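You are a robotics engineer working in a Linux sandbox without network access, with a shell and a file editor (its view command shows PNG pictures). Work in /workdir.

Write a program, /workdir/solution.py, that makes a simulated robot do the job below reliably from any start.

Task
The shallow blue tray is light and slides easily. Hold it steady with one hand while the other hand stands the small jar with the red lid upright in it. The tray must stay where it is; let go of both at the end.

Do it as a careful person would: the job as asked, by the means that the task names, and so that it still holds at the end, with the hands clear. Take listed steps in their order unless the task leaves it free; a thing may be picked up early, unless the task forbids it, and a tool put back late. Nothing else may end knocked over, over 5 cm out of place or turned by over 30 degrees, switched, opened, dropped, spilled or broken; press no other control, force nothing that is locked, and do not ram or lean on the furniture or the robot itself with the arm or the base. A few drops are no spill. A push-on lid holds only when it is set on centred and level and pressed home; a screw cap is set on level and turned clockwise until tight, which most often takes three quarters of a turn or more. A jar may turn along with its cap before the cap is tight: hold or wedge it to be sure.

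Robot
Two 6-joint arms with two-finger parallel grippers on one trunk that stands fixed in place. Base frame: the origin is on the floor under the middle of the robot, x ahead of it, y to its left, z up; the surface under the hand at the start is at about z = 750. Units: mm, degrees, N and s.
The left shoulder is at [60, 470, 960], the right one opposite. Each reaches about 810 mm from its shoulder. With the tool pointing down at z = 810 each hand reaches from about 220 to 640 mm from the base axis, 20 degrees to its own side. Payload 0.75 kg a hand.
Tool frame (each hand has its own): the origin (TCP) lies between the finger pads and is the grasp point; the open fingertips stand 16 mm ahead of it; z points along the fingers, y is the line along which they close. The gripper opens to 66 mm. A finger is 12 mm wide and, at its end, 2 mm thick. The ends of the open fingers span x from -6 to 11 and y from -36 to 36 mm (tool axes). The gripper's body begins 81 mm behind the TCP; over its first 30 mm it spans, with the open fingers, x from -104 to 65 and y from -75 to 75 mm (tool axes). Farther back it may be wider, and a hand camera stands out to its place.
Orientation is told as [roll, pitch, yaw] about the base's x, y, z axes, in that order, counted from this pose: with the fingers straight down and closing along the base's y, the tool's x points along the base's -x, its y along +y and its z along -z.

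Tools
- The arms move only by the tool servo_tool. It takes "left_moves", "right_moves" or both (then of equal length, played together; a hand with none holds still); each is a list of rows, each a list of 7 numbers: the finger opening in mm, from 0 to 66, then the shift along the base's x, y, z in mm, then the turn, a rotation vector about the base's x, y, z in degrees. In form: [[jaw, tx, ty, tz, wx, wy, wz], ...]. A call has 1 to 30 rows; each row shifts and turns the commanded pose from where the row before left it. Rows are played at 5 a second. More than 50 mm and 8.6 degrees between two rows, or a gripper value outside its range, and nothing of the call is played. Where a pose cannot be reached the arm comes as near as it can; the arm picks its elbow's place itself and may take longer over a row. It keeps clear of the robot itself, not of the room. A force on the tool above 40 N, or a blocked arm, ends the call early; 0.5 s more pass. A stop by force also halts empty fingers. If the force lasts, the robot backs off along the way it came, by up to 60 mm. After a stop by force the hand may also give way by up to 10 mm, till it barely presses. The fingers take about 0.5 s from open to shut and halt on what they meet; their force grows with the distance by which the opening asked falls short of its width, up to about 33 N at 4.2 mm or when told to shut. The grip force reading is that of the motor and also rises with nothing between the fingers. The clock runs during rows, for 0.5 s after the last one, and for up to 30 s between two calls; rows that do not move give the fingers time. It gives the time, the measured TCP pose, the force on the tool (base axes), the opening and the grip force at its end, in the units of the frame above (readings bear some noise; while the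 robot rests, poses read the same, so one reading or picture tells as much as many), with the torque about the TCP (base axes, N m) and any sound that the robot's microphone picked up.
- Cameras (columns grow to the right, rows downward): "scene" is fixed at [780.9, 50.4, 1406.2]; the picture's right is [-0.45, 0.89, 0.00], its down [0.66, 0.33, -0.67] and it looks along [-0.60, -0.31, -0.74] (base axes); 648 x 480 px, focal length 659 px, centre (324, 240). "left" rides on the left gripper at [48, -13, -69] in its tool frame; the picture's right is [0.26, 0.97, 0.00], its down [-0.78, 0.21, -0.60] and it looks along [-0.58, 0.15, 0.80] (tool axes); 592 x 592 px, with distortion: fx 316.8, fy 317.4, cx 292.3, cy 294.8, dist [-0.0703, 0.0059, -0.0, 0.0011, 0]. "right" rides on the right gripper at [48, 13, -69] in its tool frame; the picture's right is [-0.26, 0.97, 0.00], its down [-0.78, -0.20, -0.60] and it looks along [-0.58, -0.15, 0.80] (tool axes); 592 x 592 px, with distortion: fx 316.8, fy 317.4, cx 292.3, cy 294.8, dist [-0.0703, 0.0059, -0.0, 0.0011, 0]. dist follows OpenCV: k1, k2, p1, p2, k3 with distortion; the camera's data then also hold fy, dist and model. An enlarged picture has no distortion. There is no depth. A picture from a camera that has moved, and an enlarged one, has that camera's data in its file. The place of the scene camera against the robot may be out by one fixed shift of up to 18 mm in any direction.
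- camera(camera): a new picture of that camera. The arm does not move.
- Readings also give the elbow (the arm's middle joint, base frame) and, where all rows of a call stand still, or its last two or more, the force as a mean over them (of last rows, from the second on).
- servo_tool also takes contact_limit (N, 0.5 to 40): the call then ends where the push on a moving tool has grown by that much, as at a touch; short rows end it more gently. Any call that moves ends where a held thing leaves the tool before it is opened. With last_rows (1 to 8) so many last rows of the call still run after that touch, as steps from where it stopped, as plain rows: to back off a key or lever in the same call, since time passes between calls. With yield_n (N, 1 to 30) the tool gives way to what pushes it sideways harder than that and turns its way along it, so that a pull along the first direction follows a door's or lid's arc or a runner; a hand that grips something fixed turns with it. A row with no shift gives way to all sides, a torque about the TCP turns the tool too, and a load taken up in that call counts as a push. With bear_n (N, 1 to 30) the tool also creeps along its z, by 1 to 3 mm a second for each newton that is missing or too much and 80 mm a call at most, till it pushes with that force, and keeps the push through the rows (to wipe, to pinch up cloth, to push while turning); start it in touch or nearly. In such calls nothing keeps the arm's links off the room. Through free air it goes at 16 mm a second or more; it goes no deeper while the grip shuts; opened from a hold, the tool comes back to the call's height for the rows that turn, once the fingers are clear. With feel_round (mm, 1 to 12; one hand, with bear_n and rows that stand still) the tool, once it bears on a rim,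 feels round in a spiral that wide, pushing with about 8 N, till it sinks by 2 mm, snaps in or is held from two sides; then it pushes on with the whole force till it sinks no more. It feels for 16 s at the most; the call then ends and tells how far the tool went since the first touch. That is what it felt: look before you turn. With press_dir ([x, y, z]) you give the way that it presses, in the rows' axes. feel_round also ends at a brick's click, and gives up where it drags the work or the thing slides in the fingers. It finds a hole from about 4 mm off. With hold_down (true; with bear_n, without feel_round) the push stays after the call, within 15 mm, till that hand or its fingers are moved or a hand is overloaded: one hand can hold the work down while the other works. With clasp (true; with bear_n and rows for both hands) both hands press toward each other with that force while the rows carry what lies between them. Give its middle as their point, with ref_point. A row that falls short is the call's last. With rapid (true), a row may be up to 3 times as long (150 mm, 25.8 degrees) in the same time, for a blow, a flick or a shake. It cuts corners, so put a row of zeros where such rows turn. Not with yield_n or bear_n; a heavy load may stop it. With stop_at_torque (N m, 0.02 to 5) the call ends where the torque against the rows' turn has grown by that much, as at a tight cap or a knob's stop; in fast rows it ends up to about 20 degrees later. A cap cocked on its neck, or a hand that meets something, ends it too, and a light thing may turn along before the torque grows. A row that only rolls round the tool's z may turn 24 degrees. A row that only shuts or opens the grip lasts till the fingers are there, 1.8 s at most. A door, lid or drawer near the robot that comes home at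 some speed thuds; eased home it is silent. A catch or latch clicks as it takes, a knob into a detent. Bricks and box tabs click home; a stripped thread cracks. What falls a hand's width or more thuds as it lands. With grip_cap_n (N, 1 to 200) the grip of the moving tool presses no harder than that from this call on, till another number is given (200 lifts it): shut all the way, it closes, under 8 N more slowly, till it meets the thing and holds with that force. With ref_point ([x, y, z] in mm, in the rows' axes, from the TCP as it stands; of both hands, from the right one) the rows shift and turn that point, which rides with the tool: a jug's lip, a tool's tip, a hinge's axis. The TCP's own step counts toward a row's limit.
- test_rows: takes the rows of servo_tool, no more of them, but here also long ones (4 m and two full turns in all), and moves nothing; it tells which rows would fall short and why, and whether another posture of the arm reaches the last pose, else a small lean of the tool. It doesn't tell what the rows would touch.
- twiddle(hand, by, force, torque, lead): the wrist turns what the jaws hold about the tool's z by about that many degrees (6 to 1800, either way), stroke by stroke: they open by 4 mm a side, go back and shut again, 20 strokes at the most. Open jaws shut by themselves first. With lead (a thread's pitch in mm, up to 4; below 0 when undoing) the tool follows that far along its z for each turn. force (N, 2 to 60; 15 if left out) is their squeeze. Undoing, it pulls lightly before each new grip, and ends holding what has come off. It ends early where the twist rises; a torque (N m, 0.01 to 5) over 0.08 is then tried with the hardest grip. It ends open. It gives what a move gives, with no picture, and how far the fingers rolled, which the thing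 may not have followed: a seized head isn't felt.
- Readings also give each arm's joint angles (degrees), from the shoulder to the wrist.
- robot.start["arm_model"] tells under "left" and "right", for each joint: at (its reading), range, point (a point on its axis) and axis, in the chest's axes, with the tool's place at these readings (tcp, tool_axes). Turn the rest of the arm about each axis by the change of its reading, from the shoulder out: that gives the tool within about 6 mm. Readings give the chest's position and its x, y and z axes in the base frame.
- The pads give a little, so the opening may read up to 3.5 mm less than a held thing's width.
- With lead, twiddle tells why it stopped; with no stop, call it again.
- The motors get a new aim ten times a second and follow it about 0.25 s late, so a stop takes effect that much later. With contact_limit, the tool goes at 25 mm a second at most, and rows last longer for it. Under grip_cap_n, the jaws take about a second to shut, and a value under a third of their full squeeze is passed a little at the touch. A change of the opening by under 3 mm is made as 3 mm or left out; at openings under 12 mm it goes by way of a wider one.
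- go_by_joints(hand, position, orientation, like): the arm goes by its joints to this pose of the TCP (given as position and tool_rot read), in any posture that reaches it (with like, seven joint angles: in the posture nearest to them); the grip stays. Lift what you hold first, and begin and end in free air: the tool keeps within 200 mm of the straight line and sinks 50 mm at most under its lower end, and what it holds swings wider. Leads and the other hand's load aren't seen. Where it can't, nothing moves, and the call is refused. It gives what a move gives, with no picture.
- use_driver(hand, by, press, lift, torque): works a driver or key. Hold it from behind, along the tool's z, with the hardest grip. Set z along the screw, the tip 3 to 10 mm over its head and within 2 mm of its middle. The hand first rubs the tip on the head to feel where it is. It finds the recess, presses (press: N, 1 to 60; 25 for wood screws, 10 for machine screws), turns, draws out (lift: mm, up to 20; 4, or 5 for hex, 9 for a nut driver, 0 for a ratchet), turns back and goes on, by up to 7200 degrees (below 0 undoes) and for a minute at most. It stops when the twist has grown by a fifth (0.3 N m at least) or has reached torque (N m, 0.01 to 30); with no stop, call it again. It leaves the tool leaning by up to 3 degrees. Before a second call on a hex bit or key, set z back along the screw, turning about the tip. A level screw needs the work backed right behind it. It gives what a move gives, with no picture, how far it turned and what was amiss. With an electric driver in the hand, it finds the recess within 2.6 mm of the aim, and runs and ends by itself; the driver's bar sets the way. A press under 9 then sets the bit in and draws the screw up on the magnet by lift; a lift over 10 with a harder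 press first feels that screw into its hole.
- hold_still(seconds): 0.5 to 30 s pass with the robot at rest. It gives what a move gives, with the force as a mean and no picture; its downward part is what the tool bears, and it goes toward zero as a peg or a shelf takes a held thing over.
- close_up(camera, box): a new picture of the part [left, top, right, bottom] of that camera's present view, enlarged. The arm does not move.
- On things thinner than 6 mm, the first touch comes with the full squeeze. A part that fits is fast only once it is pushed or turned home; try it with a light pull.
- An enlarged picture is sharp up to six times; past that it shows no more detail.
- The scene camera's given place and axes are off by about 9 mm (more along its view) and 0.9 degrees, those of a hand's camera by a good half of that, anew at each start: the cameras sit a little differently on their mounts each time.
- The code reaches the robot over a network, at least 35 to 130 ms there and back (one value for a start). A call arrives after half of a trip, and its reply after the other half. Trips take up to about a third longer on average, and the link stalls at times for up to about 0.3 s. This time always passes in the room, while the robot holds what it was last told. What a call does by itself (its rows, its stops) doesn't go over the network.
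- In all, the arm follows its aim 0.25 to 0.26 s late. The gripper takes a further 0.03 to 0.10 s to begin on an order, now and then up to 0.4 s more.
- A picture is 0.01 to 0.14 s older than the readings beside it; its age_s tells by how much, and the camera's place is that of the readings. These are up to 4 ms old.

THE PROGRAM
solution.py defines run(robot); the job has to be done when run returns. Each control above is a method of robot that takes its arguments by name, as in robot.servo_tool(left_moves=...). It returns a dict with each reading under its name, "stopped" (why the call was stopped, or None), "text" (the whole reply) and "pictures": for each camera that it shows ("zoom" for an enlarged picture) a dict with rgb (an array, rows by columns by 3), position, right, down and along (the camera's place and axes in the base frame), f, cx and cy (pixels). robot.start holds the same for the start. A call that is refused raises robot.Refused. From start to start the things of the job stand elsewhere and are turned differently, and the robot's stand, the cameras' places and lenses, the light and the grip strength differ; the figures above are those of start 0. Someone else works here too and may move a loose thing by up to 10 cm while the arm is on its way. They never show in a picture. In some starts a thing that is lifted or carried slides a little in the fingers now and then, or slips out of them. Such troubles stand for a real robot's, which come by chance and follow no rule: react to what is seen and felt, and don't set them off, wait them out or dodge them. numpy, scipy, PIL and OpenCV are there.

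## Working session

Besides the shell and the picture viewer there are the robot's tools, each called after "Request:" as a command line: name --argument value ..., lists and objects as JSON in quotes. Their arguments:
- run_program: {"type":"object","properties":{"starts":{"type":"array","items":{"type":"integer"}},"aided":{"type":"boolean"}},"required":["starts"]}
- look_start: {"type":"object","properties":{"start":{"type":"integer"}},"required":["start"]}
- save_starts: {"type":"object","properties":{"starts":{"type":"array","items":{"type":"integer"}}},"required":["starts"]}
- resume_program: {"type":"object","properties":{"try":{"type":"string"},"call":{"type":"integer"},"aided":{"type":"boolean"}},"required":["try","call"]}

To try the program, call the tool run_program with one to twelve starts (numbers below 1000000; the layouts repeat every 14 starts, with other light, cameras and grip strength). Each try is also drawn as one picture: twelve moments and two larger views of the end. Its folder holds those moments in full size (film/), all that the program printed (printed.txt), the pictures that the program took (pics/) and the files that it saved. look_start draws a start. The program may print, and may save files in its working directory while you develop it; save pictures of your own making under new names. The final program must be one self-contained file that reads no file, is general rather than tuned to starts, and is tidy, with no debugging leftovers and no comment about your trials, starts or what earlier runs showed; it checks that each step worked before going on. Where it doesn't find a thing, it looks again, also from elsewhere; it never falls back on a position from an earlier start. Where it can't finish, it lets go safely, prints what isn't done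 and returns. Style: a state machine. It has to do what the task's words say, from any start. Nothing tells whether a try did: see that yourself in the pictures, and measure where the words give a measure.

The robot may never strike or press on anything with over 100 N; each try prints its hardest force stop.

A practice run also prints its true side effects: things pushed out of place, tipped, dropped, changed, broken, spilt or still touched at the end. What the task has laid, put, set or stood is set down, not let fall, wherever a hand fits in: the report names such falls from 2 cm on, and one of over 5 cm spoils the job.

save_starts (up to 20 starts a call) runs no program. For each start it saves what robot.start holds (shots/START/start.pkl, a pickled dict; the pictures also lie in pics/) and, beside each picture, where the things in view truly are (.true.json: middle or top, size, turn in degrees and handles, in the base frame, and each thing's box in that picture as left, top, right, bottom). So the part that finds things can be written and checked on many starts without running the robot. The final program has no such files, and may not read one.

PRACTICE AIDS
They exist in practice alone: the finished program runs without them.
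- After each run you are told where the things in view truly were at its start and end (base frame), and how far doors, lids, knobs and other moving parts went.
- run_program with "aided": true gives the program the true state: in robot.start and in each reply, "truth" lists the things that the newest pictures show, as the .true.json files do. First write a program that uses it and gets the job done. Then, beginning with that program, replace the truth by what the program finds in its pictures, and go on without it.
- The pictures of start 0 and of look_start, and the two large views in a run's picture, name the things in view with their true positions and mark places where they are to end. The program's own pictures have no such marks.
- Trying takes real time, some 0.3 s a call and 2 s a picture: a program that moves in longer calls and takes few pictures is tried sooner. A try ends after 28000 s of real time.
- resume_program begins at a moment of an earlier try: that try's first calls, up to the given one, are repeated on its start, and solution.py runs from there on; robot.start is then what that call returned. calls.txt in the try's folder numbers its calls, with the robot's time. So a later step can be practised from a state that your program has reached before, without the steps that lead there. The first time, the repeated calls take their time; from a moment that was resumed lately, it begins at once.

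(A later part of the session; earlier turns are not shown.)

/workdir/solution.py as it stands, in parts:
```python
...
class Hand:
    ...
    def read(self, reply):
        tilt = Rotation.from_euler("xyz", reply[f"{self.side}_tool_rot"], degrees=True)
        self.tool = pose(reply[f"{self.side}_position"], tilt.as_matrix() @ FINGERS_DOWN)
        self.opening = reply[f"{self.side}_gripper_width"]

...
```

View /workdir/dev/t.png

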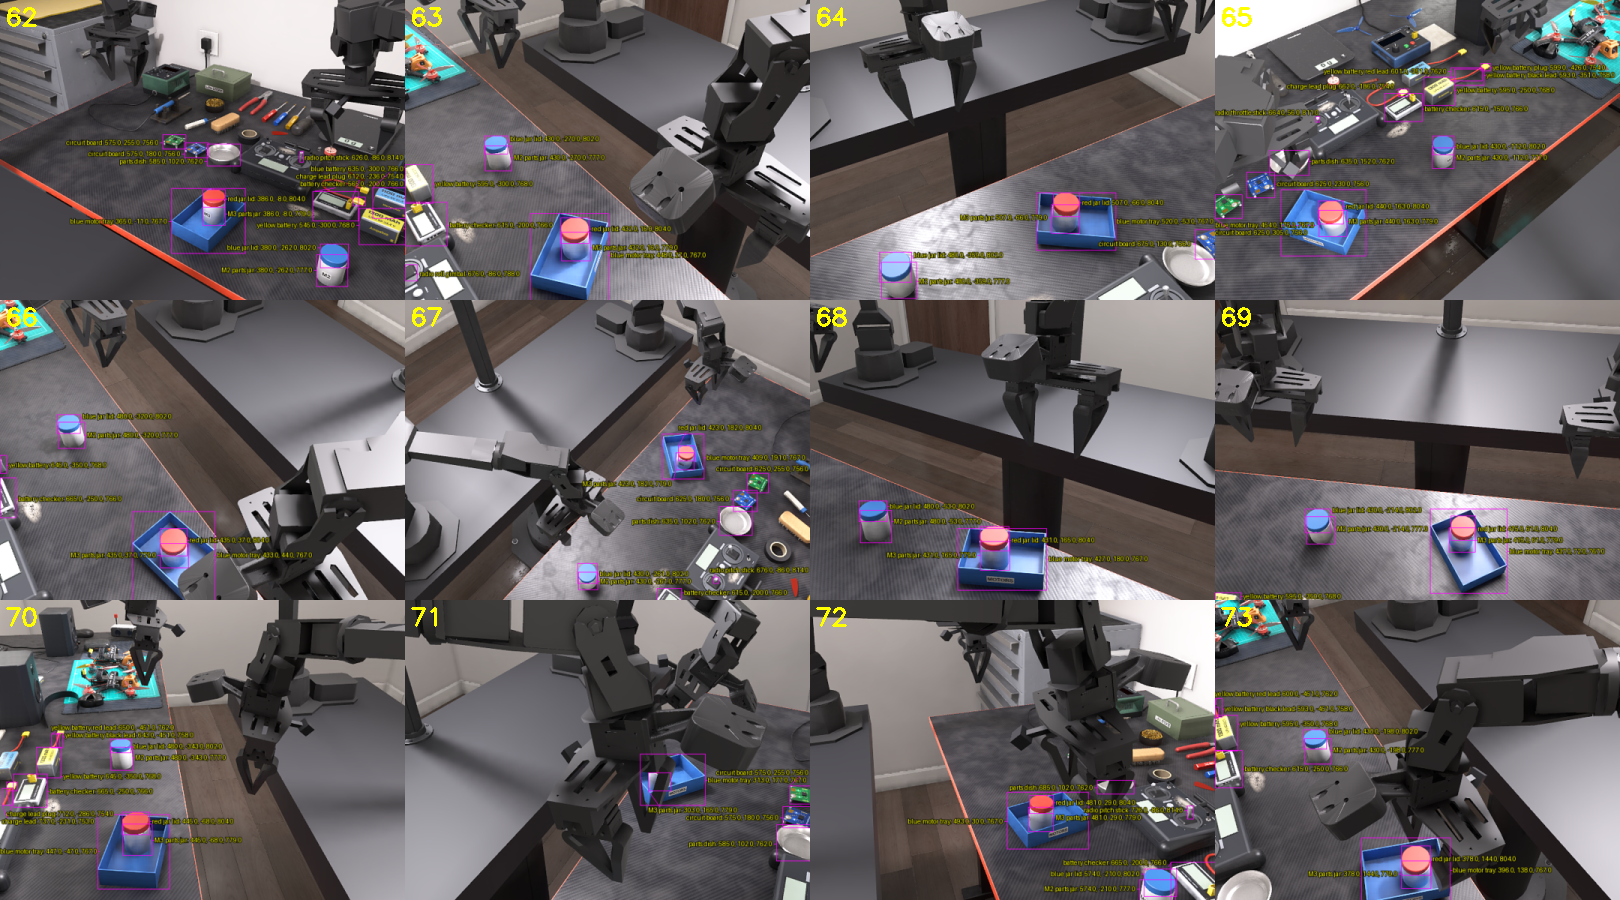

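View /workdir/runs/019_start71/film.png

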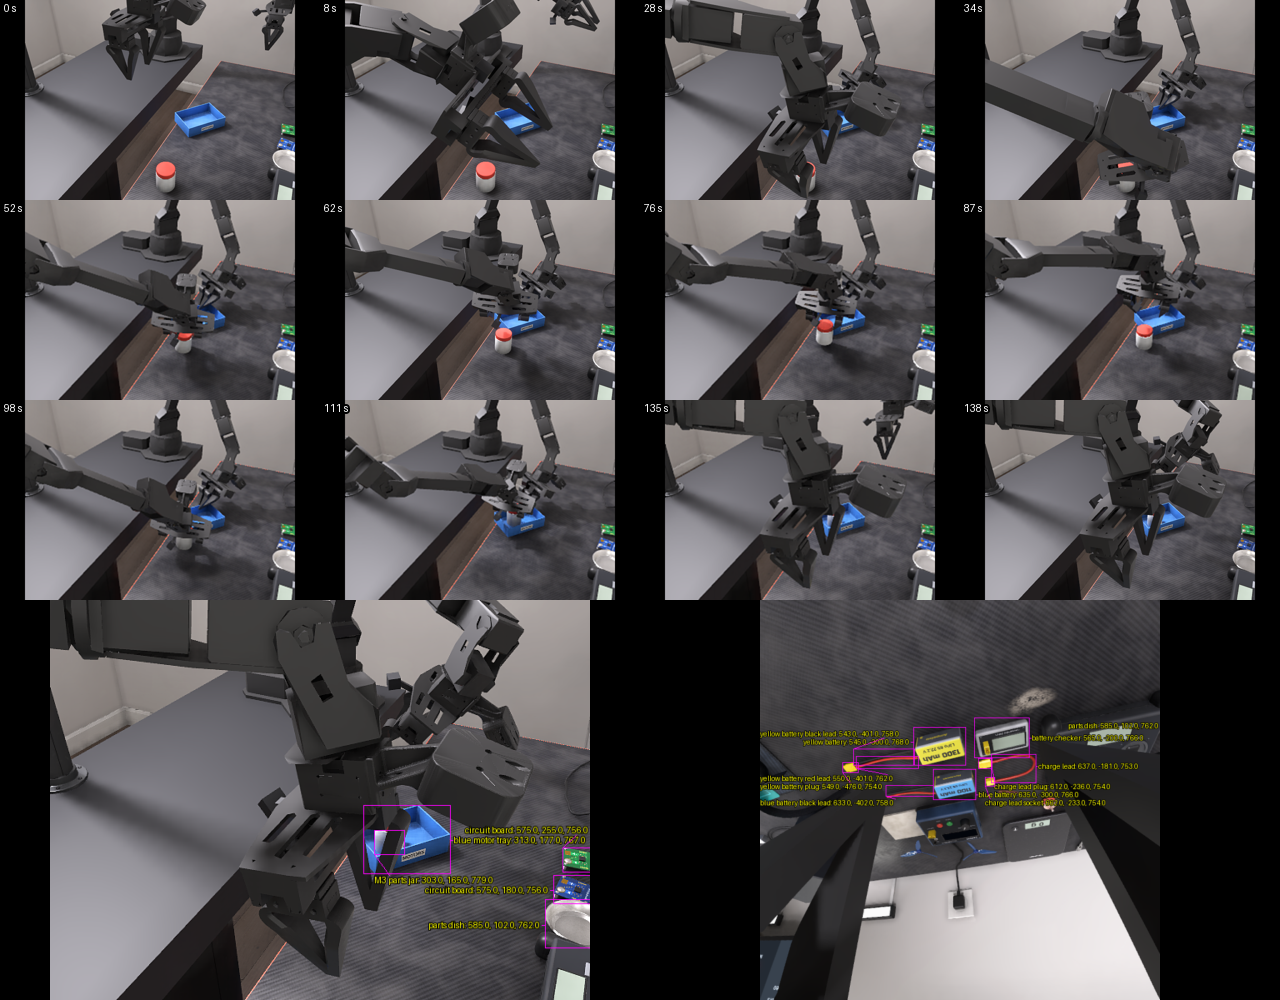

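Request:
run_program --starts '[74,75,76,77,78,79,80,81,82,83,84,85]'

```text
start 74: the program ran to its end; ended at 80 s after 55 calls; force stops 0; side effects: none; picture: runs/020_start74/film.png
truly, at the start (base frame, mm): blue motor tray middle [413.0, -132.0, 767.0], turned 179.0 degrees; M3 parts jar middle [430.0, -225.0, 777.0], turned -90.0 degrees; blue motor tray top [413.0, -132.0, 752.0], turned 179.0 degrees; blue jar lid middle [430.0, -345.0, 802.0], turned -90.0 degrees; M2 parts jar middle [430.0, -345.0, 777.0], turned -90.0 degrees; red jar lid middle [430.0, -225.0, 802.0], turned -90.0 degrees; radio throttle stick middle [664.0, 6.0, 811.0], turned to -25.0 degrees (shut -25.0, open 25.0); parts dish middle [635.0, 102.0, 762.0], turned -90.0 degrees; radio power button middle [672.0, -40.0, 792.0], slid to -0.0 (shut 0.0, open 2.0); radio yaw gimbal middle [676.0, 6.0, 788.0], turned to 0.0 degrees (shut -25.0, open 25.0); radio pitch stick middle [676.0, -86.0, 814.0], turned to -0.0 degrees (shut -25.0, open 25.0); radio controller middle [678.0, -40.0, 774.0], turned -90.0 degrees; circuit board middle [625.0, 180.0, 756.0], turned -98.0 degrees; radio roll gimbal middle [676.0, -86.0, 788.0], turned to 0.0 degrees (shut -25.0, open 25.0); radio arm switch middle [709.0, 18.0, 803.0], turned to -20.0 degrees (shut -20.0, open 20.0); battery checker middle [615.0, -200.0, 766.0], turned 0.0 degrees
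truly, at the end (base frame, mm): blue motor tray middle [413.0, -133.0, 767.0], turned 179.0 degrees; M3 parts jar middle [440.0, -132.0, 779.0], turned -90.0 degrees; blue motor tray top [413.0, -133.0, 752.0], turned 179.0 degrees; blue jar lid middle [430.0, -345.0, 802.0], turned -90.0 degrees; red jar lid middle [440.0, -132.0, 804.0], turned -90.0 degrees; M2 parts jar middle [430.0, -345.0, 777.0], turned -90.0 degrees; yellow battery middle [595.0, -300.0, 768.0], turned -90.0 degrees; battery checker middle [615.0, -200.0, 766.0], turned 0.0 degrees; circuit board middle [625.0, 255.0, 756.0], turned -84.0 degrees; circuit board middle [625.0, 180.0, 756.0], turned -98.0 degrees; yellow battery black lead middle [593.0, -401.0, 758.0]; yellow battery red lead middle [601.0, -401.0, 762.0]; charge lead plug middle [662.0, -236.0, 754.0], turned -180.0 degrees; parts dish middle [635.0, 102.0, 762.0], turned -90.0 degrees; blue battery middle [685.0, -300.0, 766.0], turned -90.0 degrees; charge lead middle [687.0, -181.0, 753.0]
truly, parts that move: radio throttle stick turns from -25 (shut) to 25 (open) degrees: -25 at the start, -25 to -25 on the way, -25 at the end; radio power button slides from 0 (shut) to 2 (open) mm: -0 at the start, -0 to -0 on the way, -0 at the end; radio yaw gimbal turns from -25 (shut) to 25 (open) degrees: 0 at the start, 0 to 0 on the way, 0 at the end; radio pitch stick turns from -25 (shut) to 25 (open) degrees: -0 at the start, -0 to -0 on the way, -0 at the end; radio roll gimbal turns from -25 (shut) to 25 (open) degrees: 0 at the start, 0 to 0 on the way, 0 at the end; radio arm switch turns from -20 (shut) to 20 (open) degrees: -20 at the start, -20 to -20 on the way, -20 at the end; charger mode dial turns from -30 (shut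) to 30 (open) degrees: 30 at the start, 30 to 30 on the way, 30 at the end; charger start button slides from 0 (shut) to 2 (open) mm: -0 at the start, -0 to -0 on the way, -0 at the end
The jar stands in the tray, and both hands are clear.

start 75: the program ran to its end; ended at 85 s after 59 calls; force stops 0; side effects: none; picture: runs/020_start75/film.png
truly, at the start (base frame, mm): blue motor tray middle [375.0, 174.0, 767.0], turned -110.0 degrees; M3 parts jar middle [395.0, -90.0, 777.0], turned -90.0 degrees; blue motor tray top [375.0, 174.0, 752.0], turned -110.0 degrees; red jar lid middle [395.0, -90.0, 802.0], turned -90.0 degrees; blue jar lid middle [395.0, -210.0, 802.0], turned -90.0 degrees; M2 parts jar middle [395.0, -210.0, 777.0], turned -90.0 degrees; battery checker middle [615.0, -200.0, 766.0], turned 0.0 degrees; radio pitch stick middle [676.0, -86.0, 814.0], turned to -0.0 degrees (shut -25.0, open 25.0); yellow battery middle [595.0, -300.0, 768.0], turned -90.0 degrees; radio throttle stick middle [664.0, 6.0, 811.0], turned to -25.0 degrees (shut -25.0, open 25.0); radio roll gimbal middle [676.0, -86.0, 788.0], turned to 0.0 degrees (shut -25.0, open 25.0); radio power button middle [672.0, -40.0, 792.0], slid to -0.0 (shut 0.0, open 2.0); circuit board middle [625.0, 180.0, 756.0], turned -98.0 degrees; radio controller middle [678.0, -40.0, 774.0], turned -90.0 degrees; parts dish middle [635.0, 102.0, 762.0], turned -90.0 degrees; circuit board middle [625.0, 255.0, 756.0], turned -84.0 degrees
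truly, at the end (base frame, mm): blue motor tray middle [375.0, 173.0, 767.0], turned -110.0 degrees; M3 parts jar middle [368.0, 156.0, 779.0], turned -46.0 degrees; blue motor tray top [375.0, 173.0, 752.0], turned -110.0 degrees; blue jar lid middle [395.0, -210.0, 802.0], turned -90.0 degrees; red jar lid middle [368.0, 156.0, 804.0], turned -46.0 degrees; M2 parts jar middle [395.0, -210.0, 777.0], turned -90.0 degrees; yellow battery middle [595.0, -300.0, 768.0], turned -90.0 degrees; circuit board middle [625.0, 255.0, 756.0], turned -84.0 degrees; circuit board middle [625.0, 180.0, 756.0], turned -98.0 degrees; battery checker middle [615.0, -200.0, 766.0], turned 0.0 degrees; yellow battery black lead middle [593.0, -401.0, 758.0]; yellow battery red lead middle [600.0, -401.0, 762.0]; parts dish middle [635.0, 102.0, 762.0], turned -90.0 degrees; charge lead plug middle [662.0, -236.0, 754.0], turned 180.0 degrees; blue battery middle [685.0, -300.0, 766.0], turned -90.0 degrees; radio roll gimbal middle [676.0, -86.0, 788.0], turned to 0.0 degrees (shut -25.0, open 25.0)
truly, parts that move: radio pitch stick turns from -25 (shut) to 25 (open) degrees: -0 at the start, -0 to -0 on the way, -0 at the end; radio throttle stick turns from -25 (shut) to 25 (open) degrees: -25 at the start, -25 to -25 on the way, -25 at the end; radio roll gimbal turns from -25 (shut) to 25 (open) degrees: 0 at the start, 0 to 0 on the way, 0 at the end; radio power button slides from 0 (shut) to 2 (open) mm: -0 at the start, -0 to -0 on the way, -0 at the end; radio beeper switch turns from -20 (shut) to 20 (open) degrees: -20 at the start, -20 to -20 on the way, -20 at the end; charger mode dial turns from -30 (shut) to 30 (open) degrees: 30 at the start, 30 to 30 on the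 way, 30 at the end; radio yaw gimbal turns from -25 (shut) to 25 (open) degrees: 0 at the start, 0 to 0 on the way, 0 at the end; charger start button slides from 0 (shut) to 2 (open) mm: -0 at the start, -0 to -0 on the way, -0 at the end
The jar stands in the tray, and both hands are clear.

start 76: the program ran to its end; ended at 99 s after 60 calls; force stops 0; side effects: none; picture: runs/020_start76/film.png
truly, at the start (base frame, mm): blue motor tray middle [365.0, -8.0, 767.0], turned -180.0 degrees; M3 parts jar middle [380.0, -142.0, 777.0], turned -90.0 degrees; blue motor tray top [365.0, -8.0, 752.0], turned -180.0 degrees; blue jar lid middle [380.0, -262.0, 802.0], turned -90.0 degrees; M2 parts jar middle [380.0, -262.0, 777.0], turned -90.0 degrees; red jar lid middle [380.0, -142.0, 802.0], turned -90.0 degrees; yellow battery middle [545.0, -300.0, 768.0], turned -90.0 degrees; yellow battery red lead middle [551.0, -401.0, 762.0]; yellow battery black lead middle [543.0, -401.0, 758.0]; battery checker middle [565.0, -200.0, 766.0], turned 0.0 degrees; blue battery middle [635.0, -300.0, 766.0], turned -90.0 degrees; yellow battery plug middle [549.0, -476.0, 754.0], turned -180.0 degrees; radio throttle stick middle [614.0, 6.0, 811.0], turned to -25.0 degrees (shut -25.0, open 25.0); charge lead plug middle [612.0, -236.0, 754.0], turned -180.0 degrees; parts dish middle [585.0, 102.0, 762.0], turned -90.0 degrees; blue battery black lead middle [633.0, -401.0, 758.0]
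truly, at the end (base frame, mm): blue motor tray middle [366.0, -10.0, 767.0], turned -180.0 degrees; M3 parts jar middle [387.0, -8.0, 779.0], turned -82.0 degrees; blue motor tray top [366.0, -10.0, 752.0], turned -180.0 degrees; blue jar lid middle [380.0, -262.0, 802.0], turned -90.0 degrees; M2 parts jar middle [380.0, -262.0, 777.0], turned -90.0 degrees; yellow battery middle [545.0, -300.0, 768.0], turned -90.0 degrees; circuit board middle [575.0, 255.0, 756.0], turned -84.0 degrees; battery checker middle [565.0, -200.0, 766.0], turned 0.0 degrees; circuit board middle [575.0, 180.0, 756.0], turned -98.0 degrees; red jar lid middle [387.0, -8.0, 804.0], turned -82.0 degrees; yellow battery red lead middle [551.0, -401.0, 762.0]; yellow battery black lead middle [543.0, -401.0, 758.0]; charge lead plug middle [612.0, -236.0, 754.0], turned -180.0 degrees; radio pitch stick middle [626.0, -86.0, 814.0], turned to -0.0 degrees (shut -25.0, open 25.0); parts dish middle [585.0, 102.0, 762.0], turned -90.0 degrees; blue battery middle [635.0, -300.0, 766.0], turned -90.0 degrees
truly, parts that move: radio throttle stick turns from -25 (shut) to 25 (open) degrees: -25 at the start, -25 to -25 on the way, -25 at the end; radio pitch stick turns from -25 (shut) to 25 (open) degrees: -0 at the start, -0 to -0 on the way, -0 at the end; radio roll gimbal turns from -25 (shut) to 25 (open) degrees: 0 at the start, 0 to 0 on the way, 0 at the end; radio power button slides from 0 (shut) to 2 (open) mm: -0 at the start, -0 to -0 on the way, -0 at the end; charger mode dial turns from -30 (shut) to 30 (open) degrees: 30 at the start, 30 to 30 on the way, 30 at the end; charger start button slides from 0 (shut) to 2 (open) mm: -0 at the start, -0 to -0 on the way, -0 at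 the end; radio yaw gimbal turns from -25 (shut) to 25 (open) degrees: 0 at the start, 0 to 0 on the way, 0 at the end; radio arm switch turns from -20 (shut) to 20 (open) degrees: -20 at the start, -20 to -20 on the way, -20 at the end
The jar stands in the tray, and both hands are clear.

start 77: the program ran to its end; ended at 85 s after 60 calls; force stops 0; side effects: none; picture: runs/020_start77/film.png
truly, at the start (base frame, mm): blue motor tray middle [448.0, 28.0, 767.0], turned -143.0 degrees; M3 parts jar middle [430.0, -150.0, 777.0], turned -90.0 degrees; blue motor tray top [448.0, 28.0, 752.0], turned -143.0 degrees; blue jar lid middle [430.0, -270.0, 802.0], turned -90.0 degrees; red jar lid middle [430.0, -150.0, 802.0], turned -90.0 degrees; M2 parts jar middle [430.0, -270.0, 777.0], turned -90.0 degrees; yellow battery middle [595.0, -300.0, 768.0], turned -90.0 degrees; battery checker middle [615.0, -200.0, 766.0], turned 0.0 degrees; yellow battery black lead middle [593.0, -401.0, 758.0]; radio pitch stick middle [676.0, -86.0, 814.0], turned to -0.0 degrees (shut -25.0, open 25.0); yellow battery red lead middle [601.0, -401.0, 762.0]; charge lead plug middle [662.0, -236.0, 754.0], turned -180.0 degrees; radio roll gimbal middle [676.0, -86.0, 788.0], turned to 0.0 degrees (shut -25.0, open 25.0); blue battery middle [685.0, -300.0, 766.0], turned -90.0 degrees; radio power button middle [672.0, -40.0, 792.0], slid to -0.0 (shut 0.0, open 2.0); charge lead middle [687.0, -181.0, 753.0]
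truly, at the end (base frame, mm): blue motor tray middle [449.0, 28.0, 767.0], turned -143.0 degrees; M3 parts jar middle [433.0, 14.0, 779.0], turned -126.0 degrees; blue motor tray top [449.0, 28.0, 752.0], turned -143.0 degrees; blue jar lid middle [430.0, -270.0, 802.0], turned -90.0 degrees; M2 parts jar middle [430.0, -270.0, 777.0], turned -90.0 degrees; red jar lid middle [433.0, 14.0, 804.0], turned -126.0 degrees; yellow battery middle [595.0, -300.0, 768.0], turned -90.0 degrees; battery checker middle [615.0, -200.0, 766.0], turned 0.0 degrees; circuit board middle [625.0, 255.0, 756.0], turned -84.0 degrees; circuit board middle [625.0, 180.0, 756.0], turned -98.0 degrees; yellow battery black lead middle [593.0, -401.0, 758.0]; yellow battery red lead middle [601.0, -401.0, 762.0]; charge lead plug middle [662.0, -236.0, 754.0], turned -180.0 degrees; radio pitch stick middle [676.0, -86.0, 814.0], turned to -0.0 degrees (shut -25.0, open 25.0); blue battery middle [685.0, -300.0, 766.0], turned -90.0 degrees; radio roll gimbal middle [676.0, -86.0, 788.0], turned to 0.0 degrees (shut -25.0, open 25.0)
truly, parts that move: radio pitch stick turns from -25 (shut) to 25 (open) degrees: -0 at the start, -0 to -0 on the way, -0 at the end; radio roll gimbal turns from -25 (shut) to 25 (open) degrees: 0 at the start, 0 to 0 on the way, 0 at the end; radio power button slides from 0 (shut) to 2 (open) mm: -0 at the start, -0 to -0 on the way, -0 at the end; radio throttle stick turns from -25 (shut) to 25 (open) degrees: -25 at the start, -25 to -25 on the way, -25 at the end; radio yaw gimbal turns from -25 (shut) to 25 (open) degrees: 0 at the start, 0 to 0 on the way, 0 at the end; radio beeper switch turns from -20 (shut) to 20 (open) degrees: -20 at the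 start, -20 to -20 on the way, -20 at the end; charger mode dial turns from -30 (shut) to 30 (open) degrees: 30 at the start, 30 to 30 on the way, 30 at the end; charger start button slides from 0 (shut) to 2 (open) mm: -0 at the start, -0 to -0 on the way, -0 at the end
The jar stands in the tray, and both hands are clear.

start 78: the program ran to its end; ended at 82 s after 64 calls; force stops 0; side effects: none; picture: runs/020_start78/film.png
truly, at the start (base frame, mm): blue motor tray middle [519.0, -53.0, 767.0], turned -126.0 degrees; M3 parts jar middle [480.0, -239.0, 777.0], turned -90.0 degrees; blue motor tray top [519.0, -53.0, 752.0], turned -126.0 degrees; blue jar lid middle [480.0, -359.0, 802.0], turned -90.0 degrees; red jar lid middle [480.0, -239.0, 802.0], turned -90.0 degrees; M2 parts jar middle [480.0, -359.0, 777.0], turned -90.0 degrees; yellow battery middle [645.0, -350.0, 768.0], turned -90.0 degrees; battery checker middle [665.0, -250.0, 766.0], turned 0.0 degrees; yellow battery black lead middle [643.0, -451.0, 758.0]; yellow battery red lead middle [650.0, -451.0, 762.0]; charge lead plug middle [712.0, -286.0, 754.0], turned 180.0 degrees; blue battery middle [735.0, -350.0, 766.0], turned -90.0 degrees; yellow battery plug middle [649.0, -526.0, 754.0], turned -180.0 degrees; charge lead middle [737.0, -231.0, 753.0]; blue battery black lead middle [733.0, -452.0, 758.0]; charge lead socket middle [762.0, -283.0, 754.0], turned 0.0 degrees
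truly, at the end (base frame, mm): blue motor tray middle [522.0, -56.0, 767.0], turned -127.0 degrees; M3 parts jar middle [509.0, -66.0, 779.0], turned -68.0 degrees; blue motor tray top [522.0, -56.0, 752.0], turned -127.0 degrees; blue jar lid middle [480.0, -359.0, 802.0], turned -90.0 degrees; M2 parts jar middle [480.0, -359.0, 777.0], turned -90.0 degrees; red jar lid middle [509.0, -66.0, 804.0], turned -68.0 degrees; yellow battery middle [645.0, -350.0, 768.0], turned -90.0 degrees; battery checker middle [665.0, -250.0, 766.0], turned 0.0 degrees; circuit board middle [675.0, 205.0, 756.0], turned -84.0 degrees; circuit board middle [675.0, 130.0, 756.0], turned -98.0 degrees; radio pitch stick middle [726.0, -136.0, 814.0], turned to -0.0 degrees (shut -25.0, open 25.0); charge lead plug middle [712.0, -286.0, 754.0], turned 180.0 degrees; yellow battery black lead middle [643.0, -451.0, 758.0]; radio roll gimbal middle [726.0, -136.0, 788.0], turned to 0.0 degrees (shut -25.0, open 25.0); yellow battery red lead middle [650.0, -451.0, 762.0]; charge lead middle [737.0, -231.0, 753.0]
truly, parts that move: radio pitch stick turns from -25 (shut) to 25 (open) degrees: -0 at the start, -0 to -0 on the way, -0 at the end; radio roll gimbal turns from -25 (shut) to 25 (open) degrees: 0 at the start, 0 to 0 on the way, 0 at the end; radio beeper switch turns from -20 (shut) to 20 (open) degrees: -20 at the start, -20 to -20 on the way, -20 at the end; radio arm switch turns from -20 (shut) to 20 (open) degrees: -20 at the start, -20 to -20 on the way, -20 at the end; radio throttle stick turns from -25 (shut) to 25 (open) degrees: -25 at the start, -25 to -25 on the way, -25 at the end; radio yaw gimbal turns from -25 (shut) to 25 (open) degrees: 0 at the start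, 0 to 0 on the way, 0 at the end; radio power button slides from 0 (shut) to 2 (open) mm: -0 at the start, -0 to -0 on the way, -0 at the end
The jar stands in the tray, and both hands are clear.

start 79: the program ran to its end; ended at 79 s after 56 calls; force stops 0; side effects: none; picture: runs/020_start79/film.png
truly, at the start (base frame, mm): blue motor tray middle [454.0, 175.0, 767.0], turned -150.0 degrees; M3 parts jar middle [430.0, 8.0, 777.0], turned -90.0 degrees; blue motor tray top [454.0, 175.0, 752.0], turned -150.0 degrees; blue jar lid middle [430.0, -112.0, 802.0], turned -90.0 degrees; red jar lid middle [430.0, 8.0, 802.0], turned -90.0 degrees; M2 parts jar middle [430.0, -112.0, 777.0], turned -90.0 degrees; circuit board middle [625.0, 230.0, 756.0], turned -98.0 degrees; circuit board middle [625.0, 305.0, 756.0], turned -84.0 degrees; parts dish middle [635.0, 152.0, 762.0], turned -90.0 degrees
truly, at the end (base frame, mm): blue motor tray middle [455.0, 175.0, 767.0], turned -149.0 degrees; M3 parts jar middle [439.0, 166.0, 779.0], turned -15.0 degrees; blue motor tray top [455.0, 175.0, 752.0], turned -149.0 degrees; red jar lid middle [439.0, 166.0, 804.0], turned -15.0 degrees; blue jar lid middle [430.0, -112.0, 802.0], turned -90.0 degrees; M2 parts jar middle [430.0, -112.0, 777.0], turned -90.0 degrees; yellow battery middle [595.0, -250.0, 768.0], turned -90.0 degrees; circuit board middle [625.0, 230.0, 756.0], turned -98.0 degrees; circuit board middle [625.0, 305.0, 756.0], turned -84.0 degrees; yellow battery black lead middle [593.0, -351.0, 758.0]; yellow battery red lead middle [601.0, -351.0, 762.0]; battery checker middle [615.0, -150.0, 766.0], turned 0.0 degrees; parts dish middle [635.0, 152.0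, 762.0], turned -90.0 degrees; charge lead plug middle [662.0, -186.0, 754.0], turned -180.0 degrees; yellow battery plug middle [599.0, -426.0, 754.0], turned -180.0 degrees; blue battery middle [685.0, -250.0, 766.0], turned -90.0 degrees
truly, parts that move: radio yaw gimbal turns from -25 (shut) to 25 (open) degrees: 0 at the start, 0 to 0 on the way, 0 at the end; radio arm switch turns from -20 (shut) to 20 (open) degrees: -20 at the start, -20 to -20 on the way, -20 at the end; radio power button slides from 0 (shut) to 2 (open) mm: -0 at the start, -0 to -0 on the way, -0 at the end; radio pitch stick turns from -25 (shut) to 25 (open) degrees: -0 at the start, -0 to -0 on the way, -0 at the end; charger mode dial turns from -30 (shut) to 30 (open) degrees: 30 at the start, 30 to 30 on the way, 30 at the end; charger start button slides from 0 (shut) to 2 (open) mm: -0 at the start, -0 to -0 on the way, -0 at the end; radio roll gimbal turns from -25 (shut) to 25 (open) degrees: 0 at the start, 0 to 0 on the way, 0 at the end; charger stop button slides from 0 (shut) to 2 (open) mm: -0 at the start, -0 to -0 on the way, -0 at the end
The jar stands in the tray, and both hands are clear.

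start 80: the program ran to its end; ended at 84 s after 57 calls; force stops 0; side effects: none; picture: runs/020_start80/film.png
truly, at the start (base frame, mm): blue motor tray middle [433.0, 44.0, 767.0], turned -77.0 degrees; M3 parts jar middle [480.0, -200.0, 777.0], turned -90.0 degrees; blue motor tray top [433.0, 44.0, 752.0], turned -77.0 degrees; red jar lid middle [480.0, -200.0, 802.0], turned -90.0 degrees; blue jar lid middle [480.0, -320.0, 802.0], turned -90.0 degrees; M2 parts jar middle [480.0, -320.0, 777.0], turned -90.0 degrees; circuit board middle [675.0, 130.0, 756.0], turned -98.0 degrees; circuit board middle [675.0, 205.0, 756.0], turned -84.0 degrees; parts dish middle [685.0, 52.0, 762.0], turned -90.0 degrees; radio throttle stick middle [714.0, -44.0, 811.0], turned to -25.0 degrees (shut -25.0, open 25.0)
truly, at the end (base frame, mm): blue motor tray middle [433.0, 43.0, 767.0], turned -77.0 degrees; M3 parts jar middle [439.0, 23.0, 779.0], turned -90.0 degrees; blue motor tray top [433.0, 43.0, 752.0], turned -77.0 degrees; blue jar lid middle [480.0, -320.0, 802.0], turned -90.0 degrees; M2 parts jar middle [480.0, -320.0, 777.0], turned -90.0 degrees; red jar lid middle [439.0, 23.0, 804.0], turned -90.0 degrees; yellow battery middle [645.0, -350.0, 768.0], turned -90.0 degrees; battery checker middle [665.0, -250.0, 766.0], turned 0.0 degrees; circuit board middle [675.0, 205.0, 756.0], turned -84.0 degrees; circuit board middle [675.0, 130.0, 756.0], turned -98.0 degrees; radio pitch stick middle [726.0, -136.0, 814.0], turned to -0.0 degrees (shut -25.0, open 25.0); charge lead plug middle [712.0, -286.0, 754.0], turned 180.0 degrees; yellow battery black lead middle [643.0, -451.0, 758.0]; yellow battery red lead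 middle [650.0, -451.0, 762.0]; radio roll gimbal middle [726.0, -136.0, 788.0], turned to 0.0 degrees (shut -25.0, open 25.0); radio power button middle [722.0, -90.0, 792.0], slid to -0.0 (shut 0.0, open 2.0)
truly, parts that move: radio throttle stick turns from -25 (shut) to 25 (open) degrees: -25 at the start, -25 to -25 on the way, -25 at the end; radio pitch stick turns from -25 (shut) to 25 (open) degrees: -0 at the start, -0 to -0 on the way, -0 at the end; radio roll gimbal turns from -25 (shut) to 25 (open) degrees: 0 at the start, 0 to 0 on the way, 0 at the end; radio beeper switch turns from -20 (shut) to 20 (open) degrees: -20 at the start, -20 to -20 on the way, -20 at the end; radio power button slides from 0 (shut) to 2 (open) mm: -0 at the start, -0 to -0 on the way, -0 at the end; radio yaw gimbal turns from -25 (shut) to 25 (open) degrees: 0 at the start, 0 to 0 on the way, 0 at the end
The jar stands in the tray, and both hands are clear.

start 81: the program ran to its end; ended at 81 s after 58 calls; force stops 0; side effects: none; picture: runs/020_start81/film.png
truly, at the start (base frame, mm): blue motor tray middle [409.0, 192.0, 767.0], turned 136.0 degrees; M3 parts jar middle [430.0, -141.0, 777.0], turned -90.0 degrees; blue motor tray top [409.0, 192.0, 752.0], turned 136.0 degrees; red jar lid middle [430.0, -141.0, 802.0], turned -90.0 degrees; blue jar lid middle [430.0, -261.0, 802.0], turned -90.0 degrees; M2 parts jar middle [430.0, -261.0, 777.0], turned -90.0 degrees
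truly, at the end (base frame, mm): blue motor tray middle [410.0, 190.0, 767.0], turned 136.0 degrees; M3 parts jar middle [424.0, 180.0, 779.0], turned 6.0 degrees; blue motor tray top [410.0, 190.0, 752.0], turned 136.0 degrees; red jar lid middle [424.0, 180.0, 804.0], turned 6.0 degrees; blue jar lid middle [430.0, -261.0, 802.0], turned -90.0 degrees; M2 parts jar middle [430.0, -261.0, 777.0], turned -90.0 degrees; yellow battery middle [595.0, -300.0, 768.0], turned -90.0 degrees; circuit board middle [625.0, 255.0, 756.0], turned -84.0 degrees; circuit board middle [625.0, 180.0, 756.0], turned -98.0 degrees; battery checker middle [615.0, -200.0, 766.0], turned 0.0 degrees; yellow battery black lead middle [593.0, -401.0, 758.0]; yellow battery red lead middle [601.0, -401.0, 762.0]; parts dish middle [635.0, 102.0, 762.0], turned -90.0 degrees; charge lead plug middle [662.0, -236.0, 754.0], turned -180.0 degrees; blue battery middle [685.0, -300.0, 766.0], turned -90.0 degrees; charge lead middle [687.0, -181.0, 753.0]
truly, parts that move: radio throttle stick turns from -25 (shut) to 25 (open) degrees: -25 at the start, -25 to -25 on the way, -25 at the end; radio yaw gimbal turns from -25 (shut) to 25 (open) degrees: 0 at the start, 0 to 0 on the way, 0 at the end; radio arm switch turns from -20 (shut) to 20 (open) degrees: -20 at the start, -20 to -20 on the way, -20 at the end; radio pitch stick turns from -25 (shut) to 25 (open) degrees: -0 at the start, -0 to -0 on the way, -0 at the end; charger mode dial turns from -30 (shut) to 30 (open) degrees: 30 at the start, 30 to 30 on the way, 30 at the end; charger start button slides from 0 (shut) to 2 (open) mm: -0 at the start, -0 to -0 on the way, -0 at the end; charger stop button slides from 0 (shut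) to 2 (open) mm: -0 at the start, -0 to -0 on the way, -0 at the end; radio power button slides from 0 (shut) to 2 (open) mm: -0 at the start, -0 to -0 on the way, -0 at the end
The jar stands in the tray, and both hands are clear.

start 82: the program ran to its end; ended at 78 s after 54 calls; force stops 0; side effects: none; picture: runs/020_start82/film.png
truly, at the start (base frame, mm): blue motor tray middle [425.0, 181.0, 767.0], turned 116.0 degrees; M3 parts jar middle [480.0, 67.0, 777.0], turned -90.0 degrees; blue motor tray top [425.0, 181.0, 752.0], turned 116.0 degrees; blue jar lid middle [480.0, -53.0, 802.0], turned -90.0 degrees; red jar lid middle [480.0, 67.0, 802.0], turned -90.0 degrees; M2 parts jar middle [480.0, -53.0, 777.0], turned -90.0 degrees; circuit board middle [675.0, 255.0, 756.0], turned -84.0 degrees; radio throttle stick middle [714.0, 6.0, 811.0], turned to -25.0 degrees (shut -25.0, open 25.0); parts dish middle [685.0, 102.0, 762.0], turned -90.0 degrees; radio power button middle [722.0, -40.0, 792.0], slid to -0.0 (shut 0.0, open 2.0); radio pitch stick middle [726.0, -86.0, 814.0], turned to -0.0 degrees (shut -25.0, open 25.0); radio controller middle [728.0, -40.0, 774.0], turned -90.0 degrees; radio yaw gimbal middle [726.0, 6.0, 788.0], turned to 0.0 degrees (shut -25.0, open 25.0); battery checker middle [665.0, -200.0, 766.0], turned 0.0 degrees; radio roll gimbal middle [726.0, -86.0, 788.0], turned to 0.0 degrees (shut -25.0, open 25.0); radio arm switch middle [759.0, 18.0, 803.0], turned to -20.0 degrees (shut -20.0, open 20.0)
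truly, at the end (base frame, mm): blue motor tray middle [427.0, 179.0, 767.0], turned 116.0 degrees; M3 parts jar middle [433.0, 161.0, 779.0], turned -37.0 degrees; blue motor tray top [427.0, 179.0, 752.0], turned 116.0 degrees; red jar lid middle [433.0, 161.0, 804.0], turned -37.0 degrees; blue jar lid middle [480.0, -53.0, 802.0], turned -90.0 degrees; M2 parts jar middle [480.0, -53.0, 777.0], turned -90.0 degrees; yellow battery middle [645.0, -300.0, 768.0], turned -90.0 degrees; circuit board middle [675.0, 255.0, 756.0], turned -84.0 degrees; circuit board middle [675.0, 180.0, 756.0], turned -98.0 degrees; battery checker middle [665.0, -200.0, 766.0], turned 0.0 degrees; yellow battery black lead middle [643.0, -401.0, 758.0]; yellow battery red lead middle [650.0, -401.0, 762.0]; parts dish middle [685.0, 102.0, 762.0], turned -90.0 degrees; charge lead plug middle [712.0, -236.0, 754.0], turned 180.0 degrees; blue battery middle [735.0, -300.0, 766.0], turned -90.0 degrees; charge lead middle [737.0, -181.0, 753.0]
truly, parts that move: radio throttle stick turns from -25 (shut) to 25 (open) degrees: -25 at the start, -25 to -25 on the way, -25 at the end; radio power button slides from 0 (shut) to 2 (open) mm: -0 at the start, -0 to -0 on the way, -0 at the end; radio pitch stick turns from -25 (shut) to 25 (open) degrees: -0 at the start, -0 to -0 on the way, -0 at the end; radio yaw gimbal turns from -25 (shut) to 25 (open) degrees: 0 at the start, 0 to 0 on the way, 0 at the end; radio roll gimbal turns from -25 (shut) to 25 (open) degrees: 0 at the start, 0 to 0 on the way, 0 at the end; radio arm switch turns from -20 (shut) to 20 (open) degrees: -20 at the start, -20 to -20 on the way, -20 at the end; radio beeper switch turns from -20 (shut) to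 20 (open) degrees: -20 at the start, -20 to -20 on the way, -20 at the end
The jar stands in the tray, and both hands are clear.

start 83: the program ran to its end; ended at 83 s after 58 calls; force stops 0; side effects: none; picture: runs/020_start83/film.png
truly, at the start (base frame, mm): blue motor tray middle [437.0, 72.0, 767.0], turned -149.0 degrees; M3 parts jar middle [430.0, -94.0, 777.0], turned -90.0 degrees; blue motor tray top [437.0, 72.0, 752.0], turned -149.0 degrees; red jar lid middle [430.0, -94.0, 802.0], turned -90.0 degrees; blue jar lid middle [430.0, -214.0, 802.0], turned -90.0 degrees; M2 parts jar middle [430.0, -214.0, 777.0], turned -90.0 degrees; circuit board middle [625.0, 130.0, 756.0], turned -98.0 degrees; circuit board middle [625.0, 205.0, 756.0], turned -84.0 degrees; parts dish middle [635.0, 52.0, 762.0], turned -90.0 degrees; radio throttle stick middle [664.0, -44.0, 811.0], turned to -25.0 degrees (shut -25.0, open 25.0); radio yaw gimbal middle [676.0, -44.0, 788.0], turned to 0.0 degrees (shut -25.0, open 25.0); solder wire tube middle [751.0, 208.0, 757.0], turned -20.0 degrees; radio arm switch middle [709.0, -32.0, 803.0], turned to -20.0 degrees (shut -20.0, open 20.0); battery checker middle [615.0, -250.0, 766.0], turned 0.0 degrees; radio pitch stick middle [676.0, -136.0, 814.0], turned to -0.0 degrees (shut -25.0, open 25.0); radio power button middle [672.0, -90.0, 792.0], slid to -0.0 (shut 0.0, open 2.0)
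truly, at the end (base frame, mm): blue motor tray middle [438.0, 71.0, 767.0], turned -148.0 degrees; M3 parts jar middle [418.0, 61.0, 779.0], turned -134.0 degrees; blue motor tray top [438.0, 71.0, 752.0], turned -148.0 degrees; blue jar lid middle [430.0, -214.0, 802.0], turned -90.0 degrees; M2 parts jar middle [430.0, -214.0, 777.0], turned -90.0 degrees; red jar lid middle [418.0, 61.0, 804.0], turned -134.0 degrees; circuit board middle [625.0, 205.0, 756.0], turned -84.0 degrees; yellow battery middle [595.0, -350.0, 768.0], turned -90.0 degrees; battery checker middle [615.0, -250.0, 766.0], turned 0.0 degrees; circuit board middle [625.0, 130.0, 756.0], turned -98.0 degrees; radio pitch stick middle [676.0, -136.0, 814.0], turned to -0.0 degrees (shut -25.0, open 25.0); radio roll gimbal middle [676.0, -136.0, 788.0], turned to 0.0 degrees (shut -25.0, open 25.0); charge lead plug middle [662.0, -286.0, 754.0], turned 180.0 degrees; radio beeper switch middle [708.0, -148.0, 803.0], turned to -20.0 degrees (shut -20.0, open 20.0); radio throttle stick middle [664.0, -44.0, 811.0], turned to -25.0 degrees (shut -25.0, open 25.0); yellow battery black lead middle [593.0, -451.0, 758.0]
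truly, parts that move: radio throttle stick turns from -25 (shut) to 25 (open) degrees: -25 at the start, -25 to -25 on the way, -25 at the end; radio yaw gimbal turns from -25 (shut) to 25 (open) degrees: 0 at the start, 0 to 0 on the way, 0 at the end; radio arm switch turns from -20 (shut) to 20 (open) degrees: -20 at the start, -20 to -20 on the way, -20 at the end; radio pitch stick turns from -25 (shut) to 25 (open) degrees: -0 at the start, -0 to -0 on the way, -0 at the end; radio power button slides from 0 (shut) to 2 (open) mm: -0 at the start, -0 to -0 on the way, -0 at the end; radio roll gimbal turns from -25 (shut) to 25 (open) degrees: 0 at the start, 0 to 0 on the way, 0 at the end; radio beeper switch turns from -20 (shut) to 20 (open) degrees: -20 at the start, -20 to -20 on the way, -20 at the end; charger mode dial turns from -30 (shut) to 30 (open) degrees: 30 at the start, 30 to 30 on the way, 30 at the end
The jar stands in the tray, and both hands are clear.

start 84: the program ran to its end; ended at 77 s after 53 calls; force stops 0; side effects: none; picture: runs/020_start84/film.png
truly, at the start (base frame, mm): blue motor tray middle [446.0, -45.0, 767.0], turned 77.0 degrees; M3 parts jar middle [480.0, -223.0, 777.0], turned -90.0 degrees; blue motor tray top [446.0, -45.0, 752.0], turned 77.0 degrees; blue jar lid middle [480.0, -343.0, 802.0], turned -90.0 degrees; red jar lid middle [480.0, -223.0, 802.0], turned -90.0 degrees; M2 parts jar middle [480.0, -343.0, 777.0], turned -90.0 degrees; yellow battery middle [645.0, -350.0, 768.0], turned -90.0 degrees; battery checker middle [665.0, -250.0, 766.0], turned 0.0 degrees; yellow battery black lead middle [643.0, -451.0, 758.0]; yellow battery red lead middle [650.0, -451.0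, 762.0]; charge lead plug middle [712.0, -286.0, 754.0], turned 180.0 degrees; blue battery middle [735.0, -350.0, 766.0], turned -90.0 degrees; yellow battery plug middle [649.0, -526.0, 754.0], turned -180.0 degrees; radio pitch stick middle [726.0, -136.0, 814.0], turned to -0.0 degrees (shut -25.0, open 25.0); charge lead middle [737.0, -231.0, 753.0]; radio roll gimbal middle [726.0, -136.0, 788.0], turned to 0.0 degrees (shut -25.0, open 25.0)
truly, at the end (base frame, mm): blue motor tray middle [446.0, -45.0, 767.0], turned 77.0 degrees; M3 parts jar middle [441.0, -66.0, 779.0], turned -98.0 degrees; blue motor tray top [446.0, -45.0, 752.0], turned 77.0 degrees; blue jar lid middle [480.0, -343.0, 802.0], turned -90.0 degrees; M2 parts jar middle [480.0, -343.0, 777.0], turned -90.0 degrees; red jar lid middle [441.0, -66.0, 804.0], turned -98.0 degrees; yellow battery middle [645.0, -350.0, 768.0], turned -90.0 degrees; battery checker middle [665.0, -250.0, 766.0], turned 0.0 degrees; circuit board middle [675.0, 205.0, 756.0], turned -84.0 degrees; circuit board middle [675.0, 130.0, 756.0], turned -98.0 degrees; radio pitch stick middle [726.0, -136.0, 814.0], turned to -0.0 degrees (shut -25.0, open 25.0); charge lead plug middle [712.0, -286.0, 754.0], turned 180.0 degrees; yellow battery black lead middle [643.0, -451.0, 758.0]; radio roll gimbal middle [726.0, -136.0, 788.0], turned to 0.0 degrees (shut -25.0, open 25.0); yellow battery red lead middle [650.0, -451.0, 762.0]; charge lead middle [737.0, -231.0, 753.0]
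truly, parts that move: radio pitch stick turns from -25 (shut) to 25 (open) degrees: -0 at the start, -0 to -0 on the way, -0 at the end; radio roll gimbal turns from -25 (shut) to 25 (open) degrees: 0 at the start, 0 to 0 on the way, 0 at the end; radio beeper switch turns from -20 (shut) to 20 (open) degrees: -20 at the start, -20 to -20 on the way, -20 at the end
The jar stands in the tray, and both hands are clear.

start 85: the program ran to its end; ended at 81 s after 57 calls; force stops 0; side effects: none; picture: runs/020_start85/film.png
truly, at the start (base frame, mm): blue motor tray middle [315.0, 177.0, 767.0], turned 51.0 degrees; M3 parts jar middle [322.0, -90.0, 777.0], turned -90.0 degrees; blue motor tray top [315.0, 177.0, 752.0], turned 51.0 degrees; red jar lid middle [322.0, -90.0, 802.0], turned -90.0 degrees; blue jar lid middle [322.0, -210.0, 802.0], turned -90.0 degrees; M2 parts jar middle [322.0, -210.0, 777.0], turned -90.0 degrees; circuit board middle [575.0, 255.0, 756.0], turned -84.0 degrees; circuit board middle [575.0, 180.0, 756.0], turned -98.0 degrees; parts dish middle [585.0, 102.0, 762.0], turned -90.0 degrees; solder wire tube middle [701.0, 258.0, 757.0], turned -20.0 degrees; radio throttle stick middle [614.0, 6.0, 811.0], turned to -25.0 degrees (shut -25.0, open 25.0); soldering iron middle [712.0, 370.0, 790.0], turned 0.0 degrees; radio yaw gimbal middle [626.0, 6.0, 788.0], turned to 0.0 degrees (shut -25.0, open 25.0); radio pitch stick middle [626.0, -86.0, 814.0], turned to -0.0 degrees (shut -25.0, open 25.0); soldering iron cord middle [608.0, 507.0, 756.0]; iron stand middle [700.0, 370.0, 775.0], turned -90.0 degrees
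truly, at the end (base frame, mm): blue motor tray middle [314.0, 178.0, 767.0], turned 51.0 degrees; M3 parts jar middle [299.0, 163.0, 779.0], turned -121.0 degrees; blue motor tray top [314.0, 178.0, 752.0], turned 51.0 degrees; red jar lid middle [299.0, 163.0, 804.0], turned -121.0 degrees; circuit board middle [575.0, 255.0, 756.0], turned -84.0 degrees; yellow battery middle [545.0, -300.0, 768.0], turned -90.0 degrees; circuit board middle [575.0, 180.0, 756.0], turned -98.0 degrees; battery checker middle [565.0, -200.0, 766.0], turned 0.0 degrees; parts dish middle [585.0, 102.0, 762.0], turned -90.0 degrees; charge lead plug middle [612.0, -236.0, 754.0], turned -180.0 degrees; yellow battery red lead middle [551.0, -401.0, 762.0]; yellow battery black lead middle [543.0, -401.0, 758.0]; blue battery middle [635.0, -300.0, 766.0], turned -90.0 degrees; radio roll gimbal middle [626.0, -86.0, 788.0], turned to 0.0 degrees (shut -25.0, open 25.0); charge lead middle [637.0, -181.0, 753.0]; charge lead socket middle [662.0, -233.0, 754.0], turned 0.0 degrees
truly, parts that move: radio throttle stick turns from -25 (shut) to 25 (open) degrees: -25 at the start, -25 to -25 on the way, -25 at the end; radio yaw gimbal turns from -25 (shut) to 25 (open) degrees: 0 at the start, 0 to 0 on the way, 0 at the end; radio pitch stick turns from -25 (shut) to 25 (open) degrees: -0 at the start, -0 to -0 on the way, -0 at the end; radio arm switch turns from -20 (shut) to 20 (open) degrees: -20 at the start, -20 to -20 on the way, -20 at the end; radio roll gimbal turns from -25 (shut) to 25 (open) degrees: 0 at the start, 0 to 0 on the way, 0 at the end; charger mode dial turns from -30 (shut) to 30 (open) degrees: 30 at the start, 30 to 30 on the way, 30 at the end; charger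 start button slides from 0 (shut) to 2 (open) mm: -0 at the start, -0 to -0 on the way, -0 at the end; charger stop button slides from 0 (shut) to 2 (open) mm: -0 at the start, -0 to -0 on the way, -0 at the end
The jar stands in the tray, and both hands are clear.
```

```bash
cd /workdir && cmp solution.py dev/final_v2.py && echo "identical to tested final" && python3 -c "import ast;ast.parse(open('solution.py').read());print('parses')" && wc -l solution.py && grep -nE "open\(|truth|imwrite|\.save\(|pickle|np\.load" solution.py || echo "no file access / truth use matched"
```

```text
identical to tested final
parses
1405 solution.py
no file access / truth use matched
```

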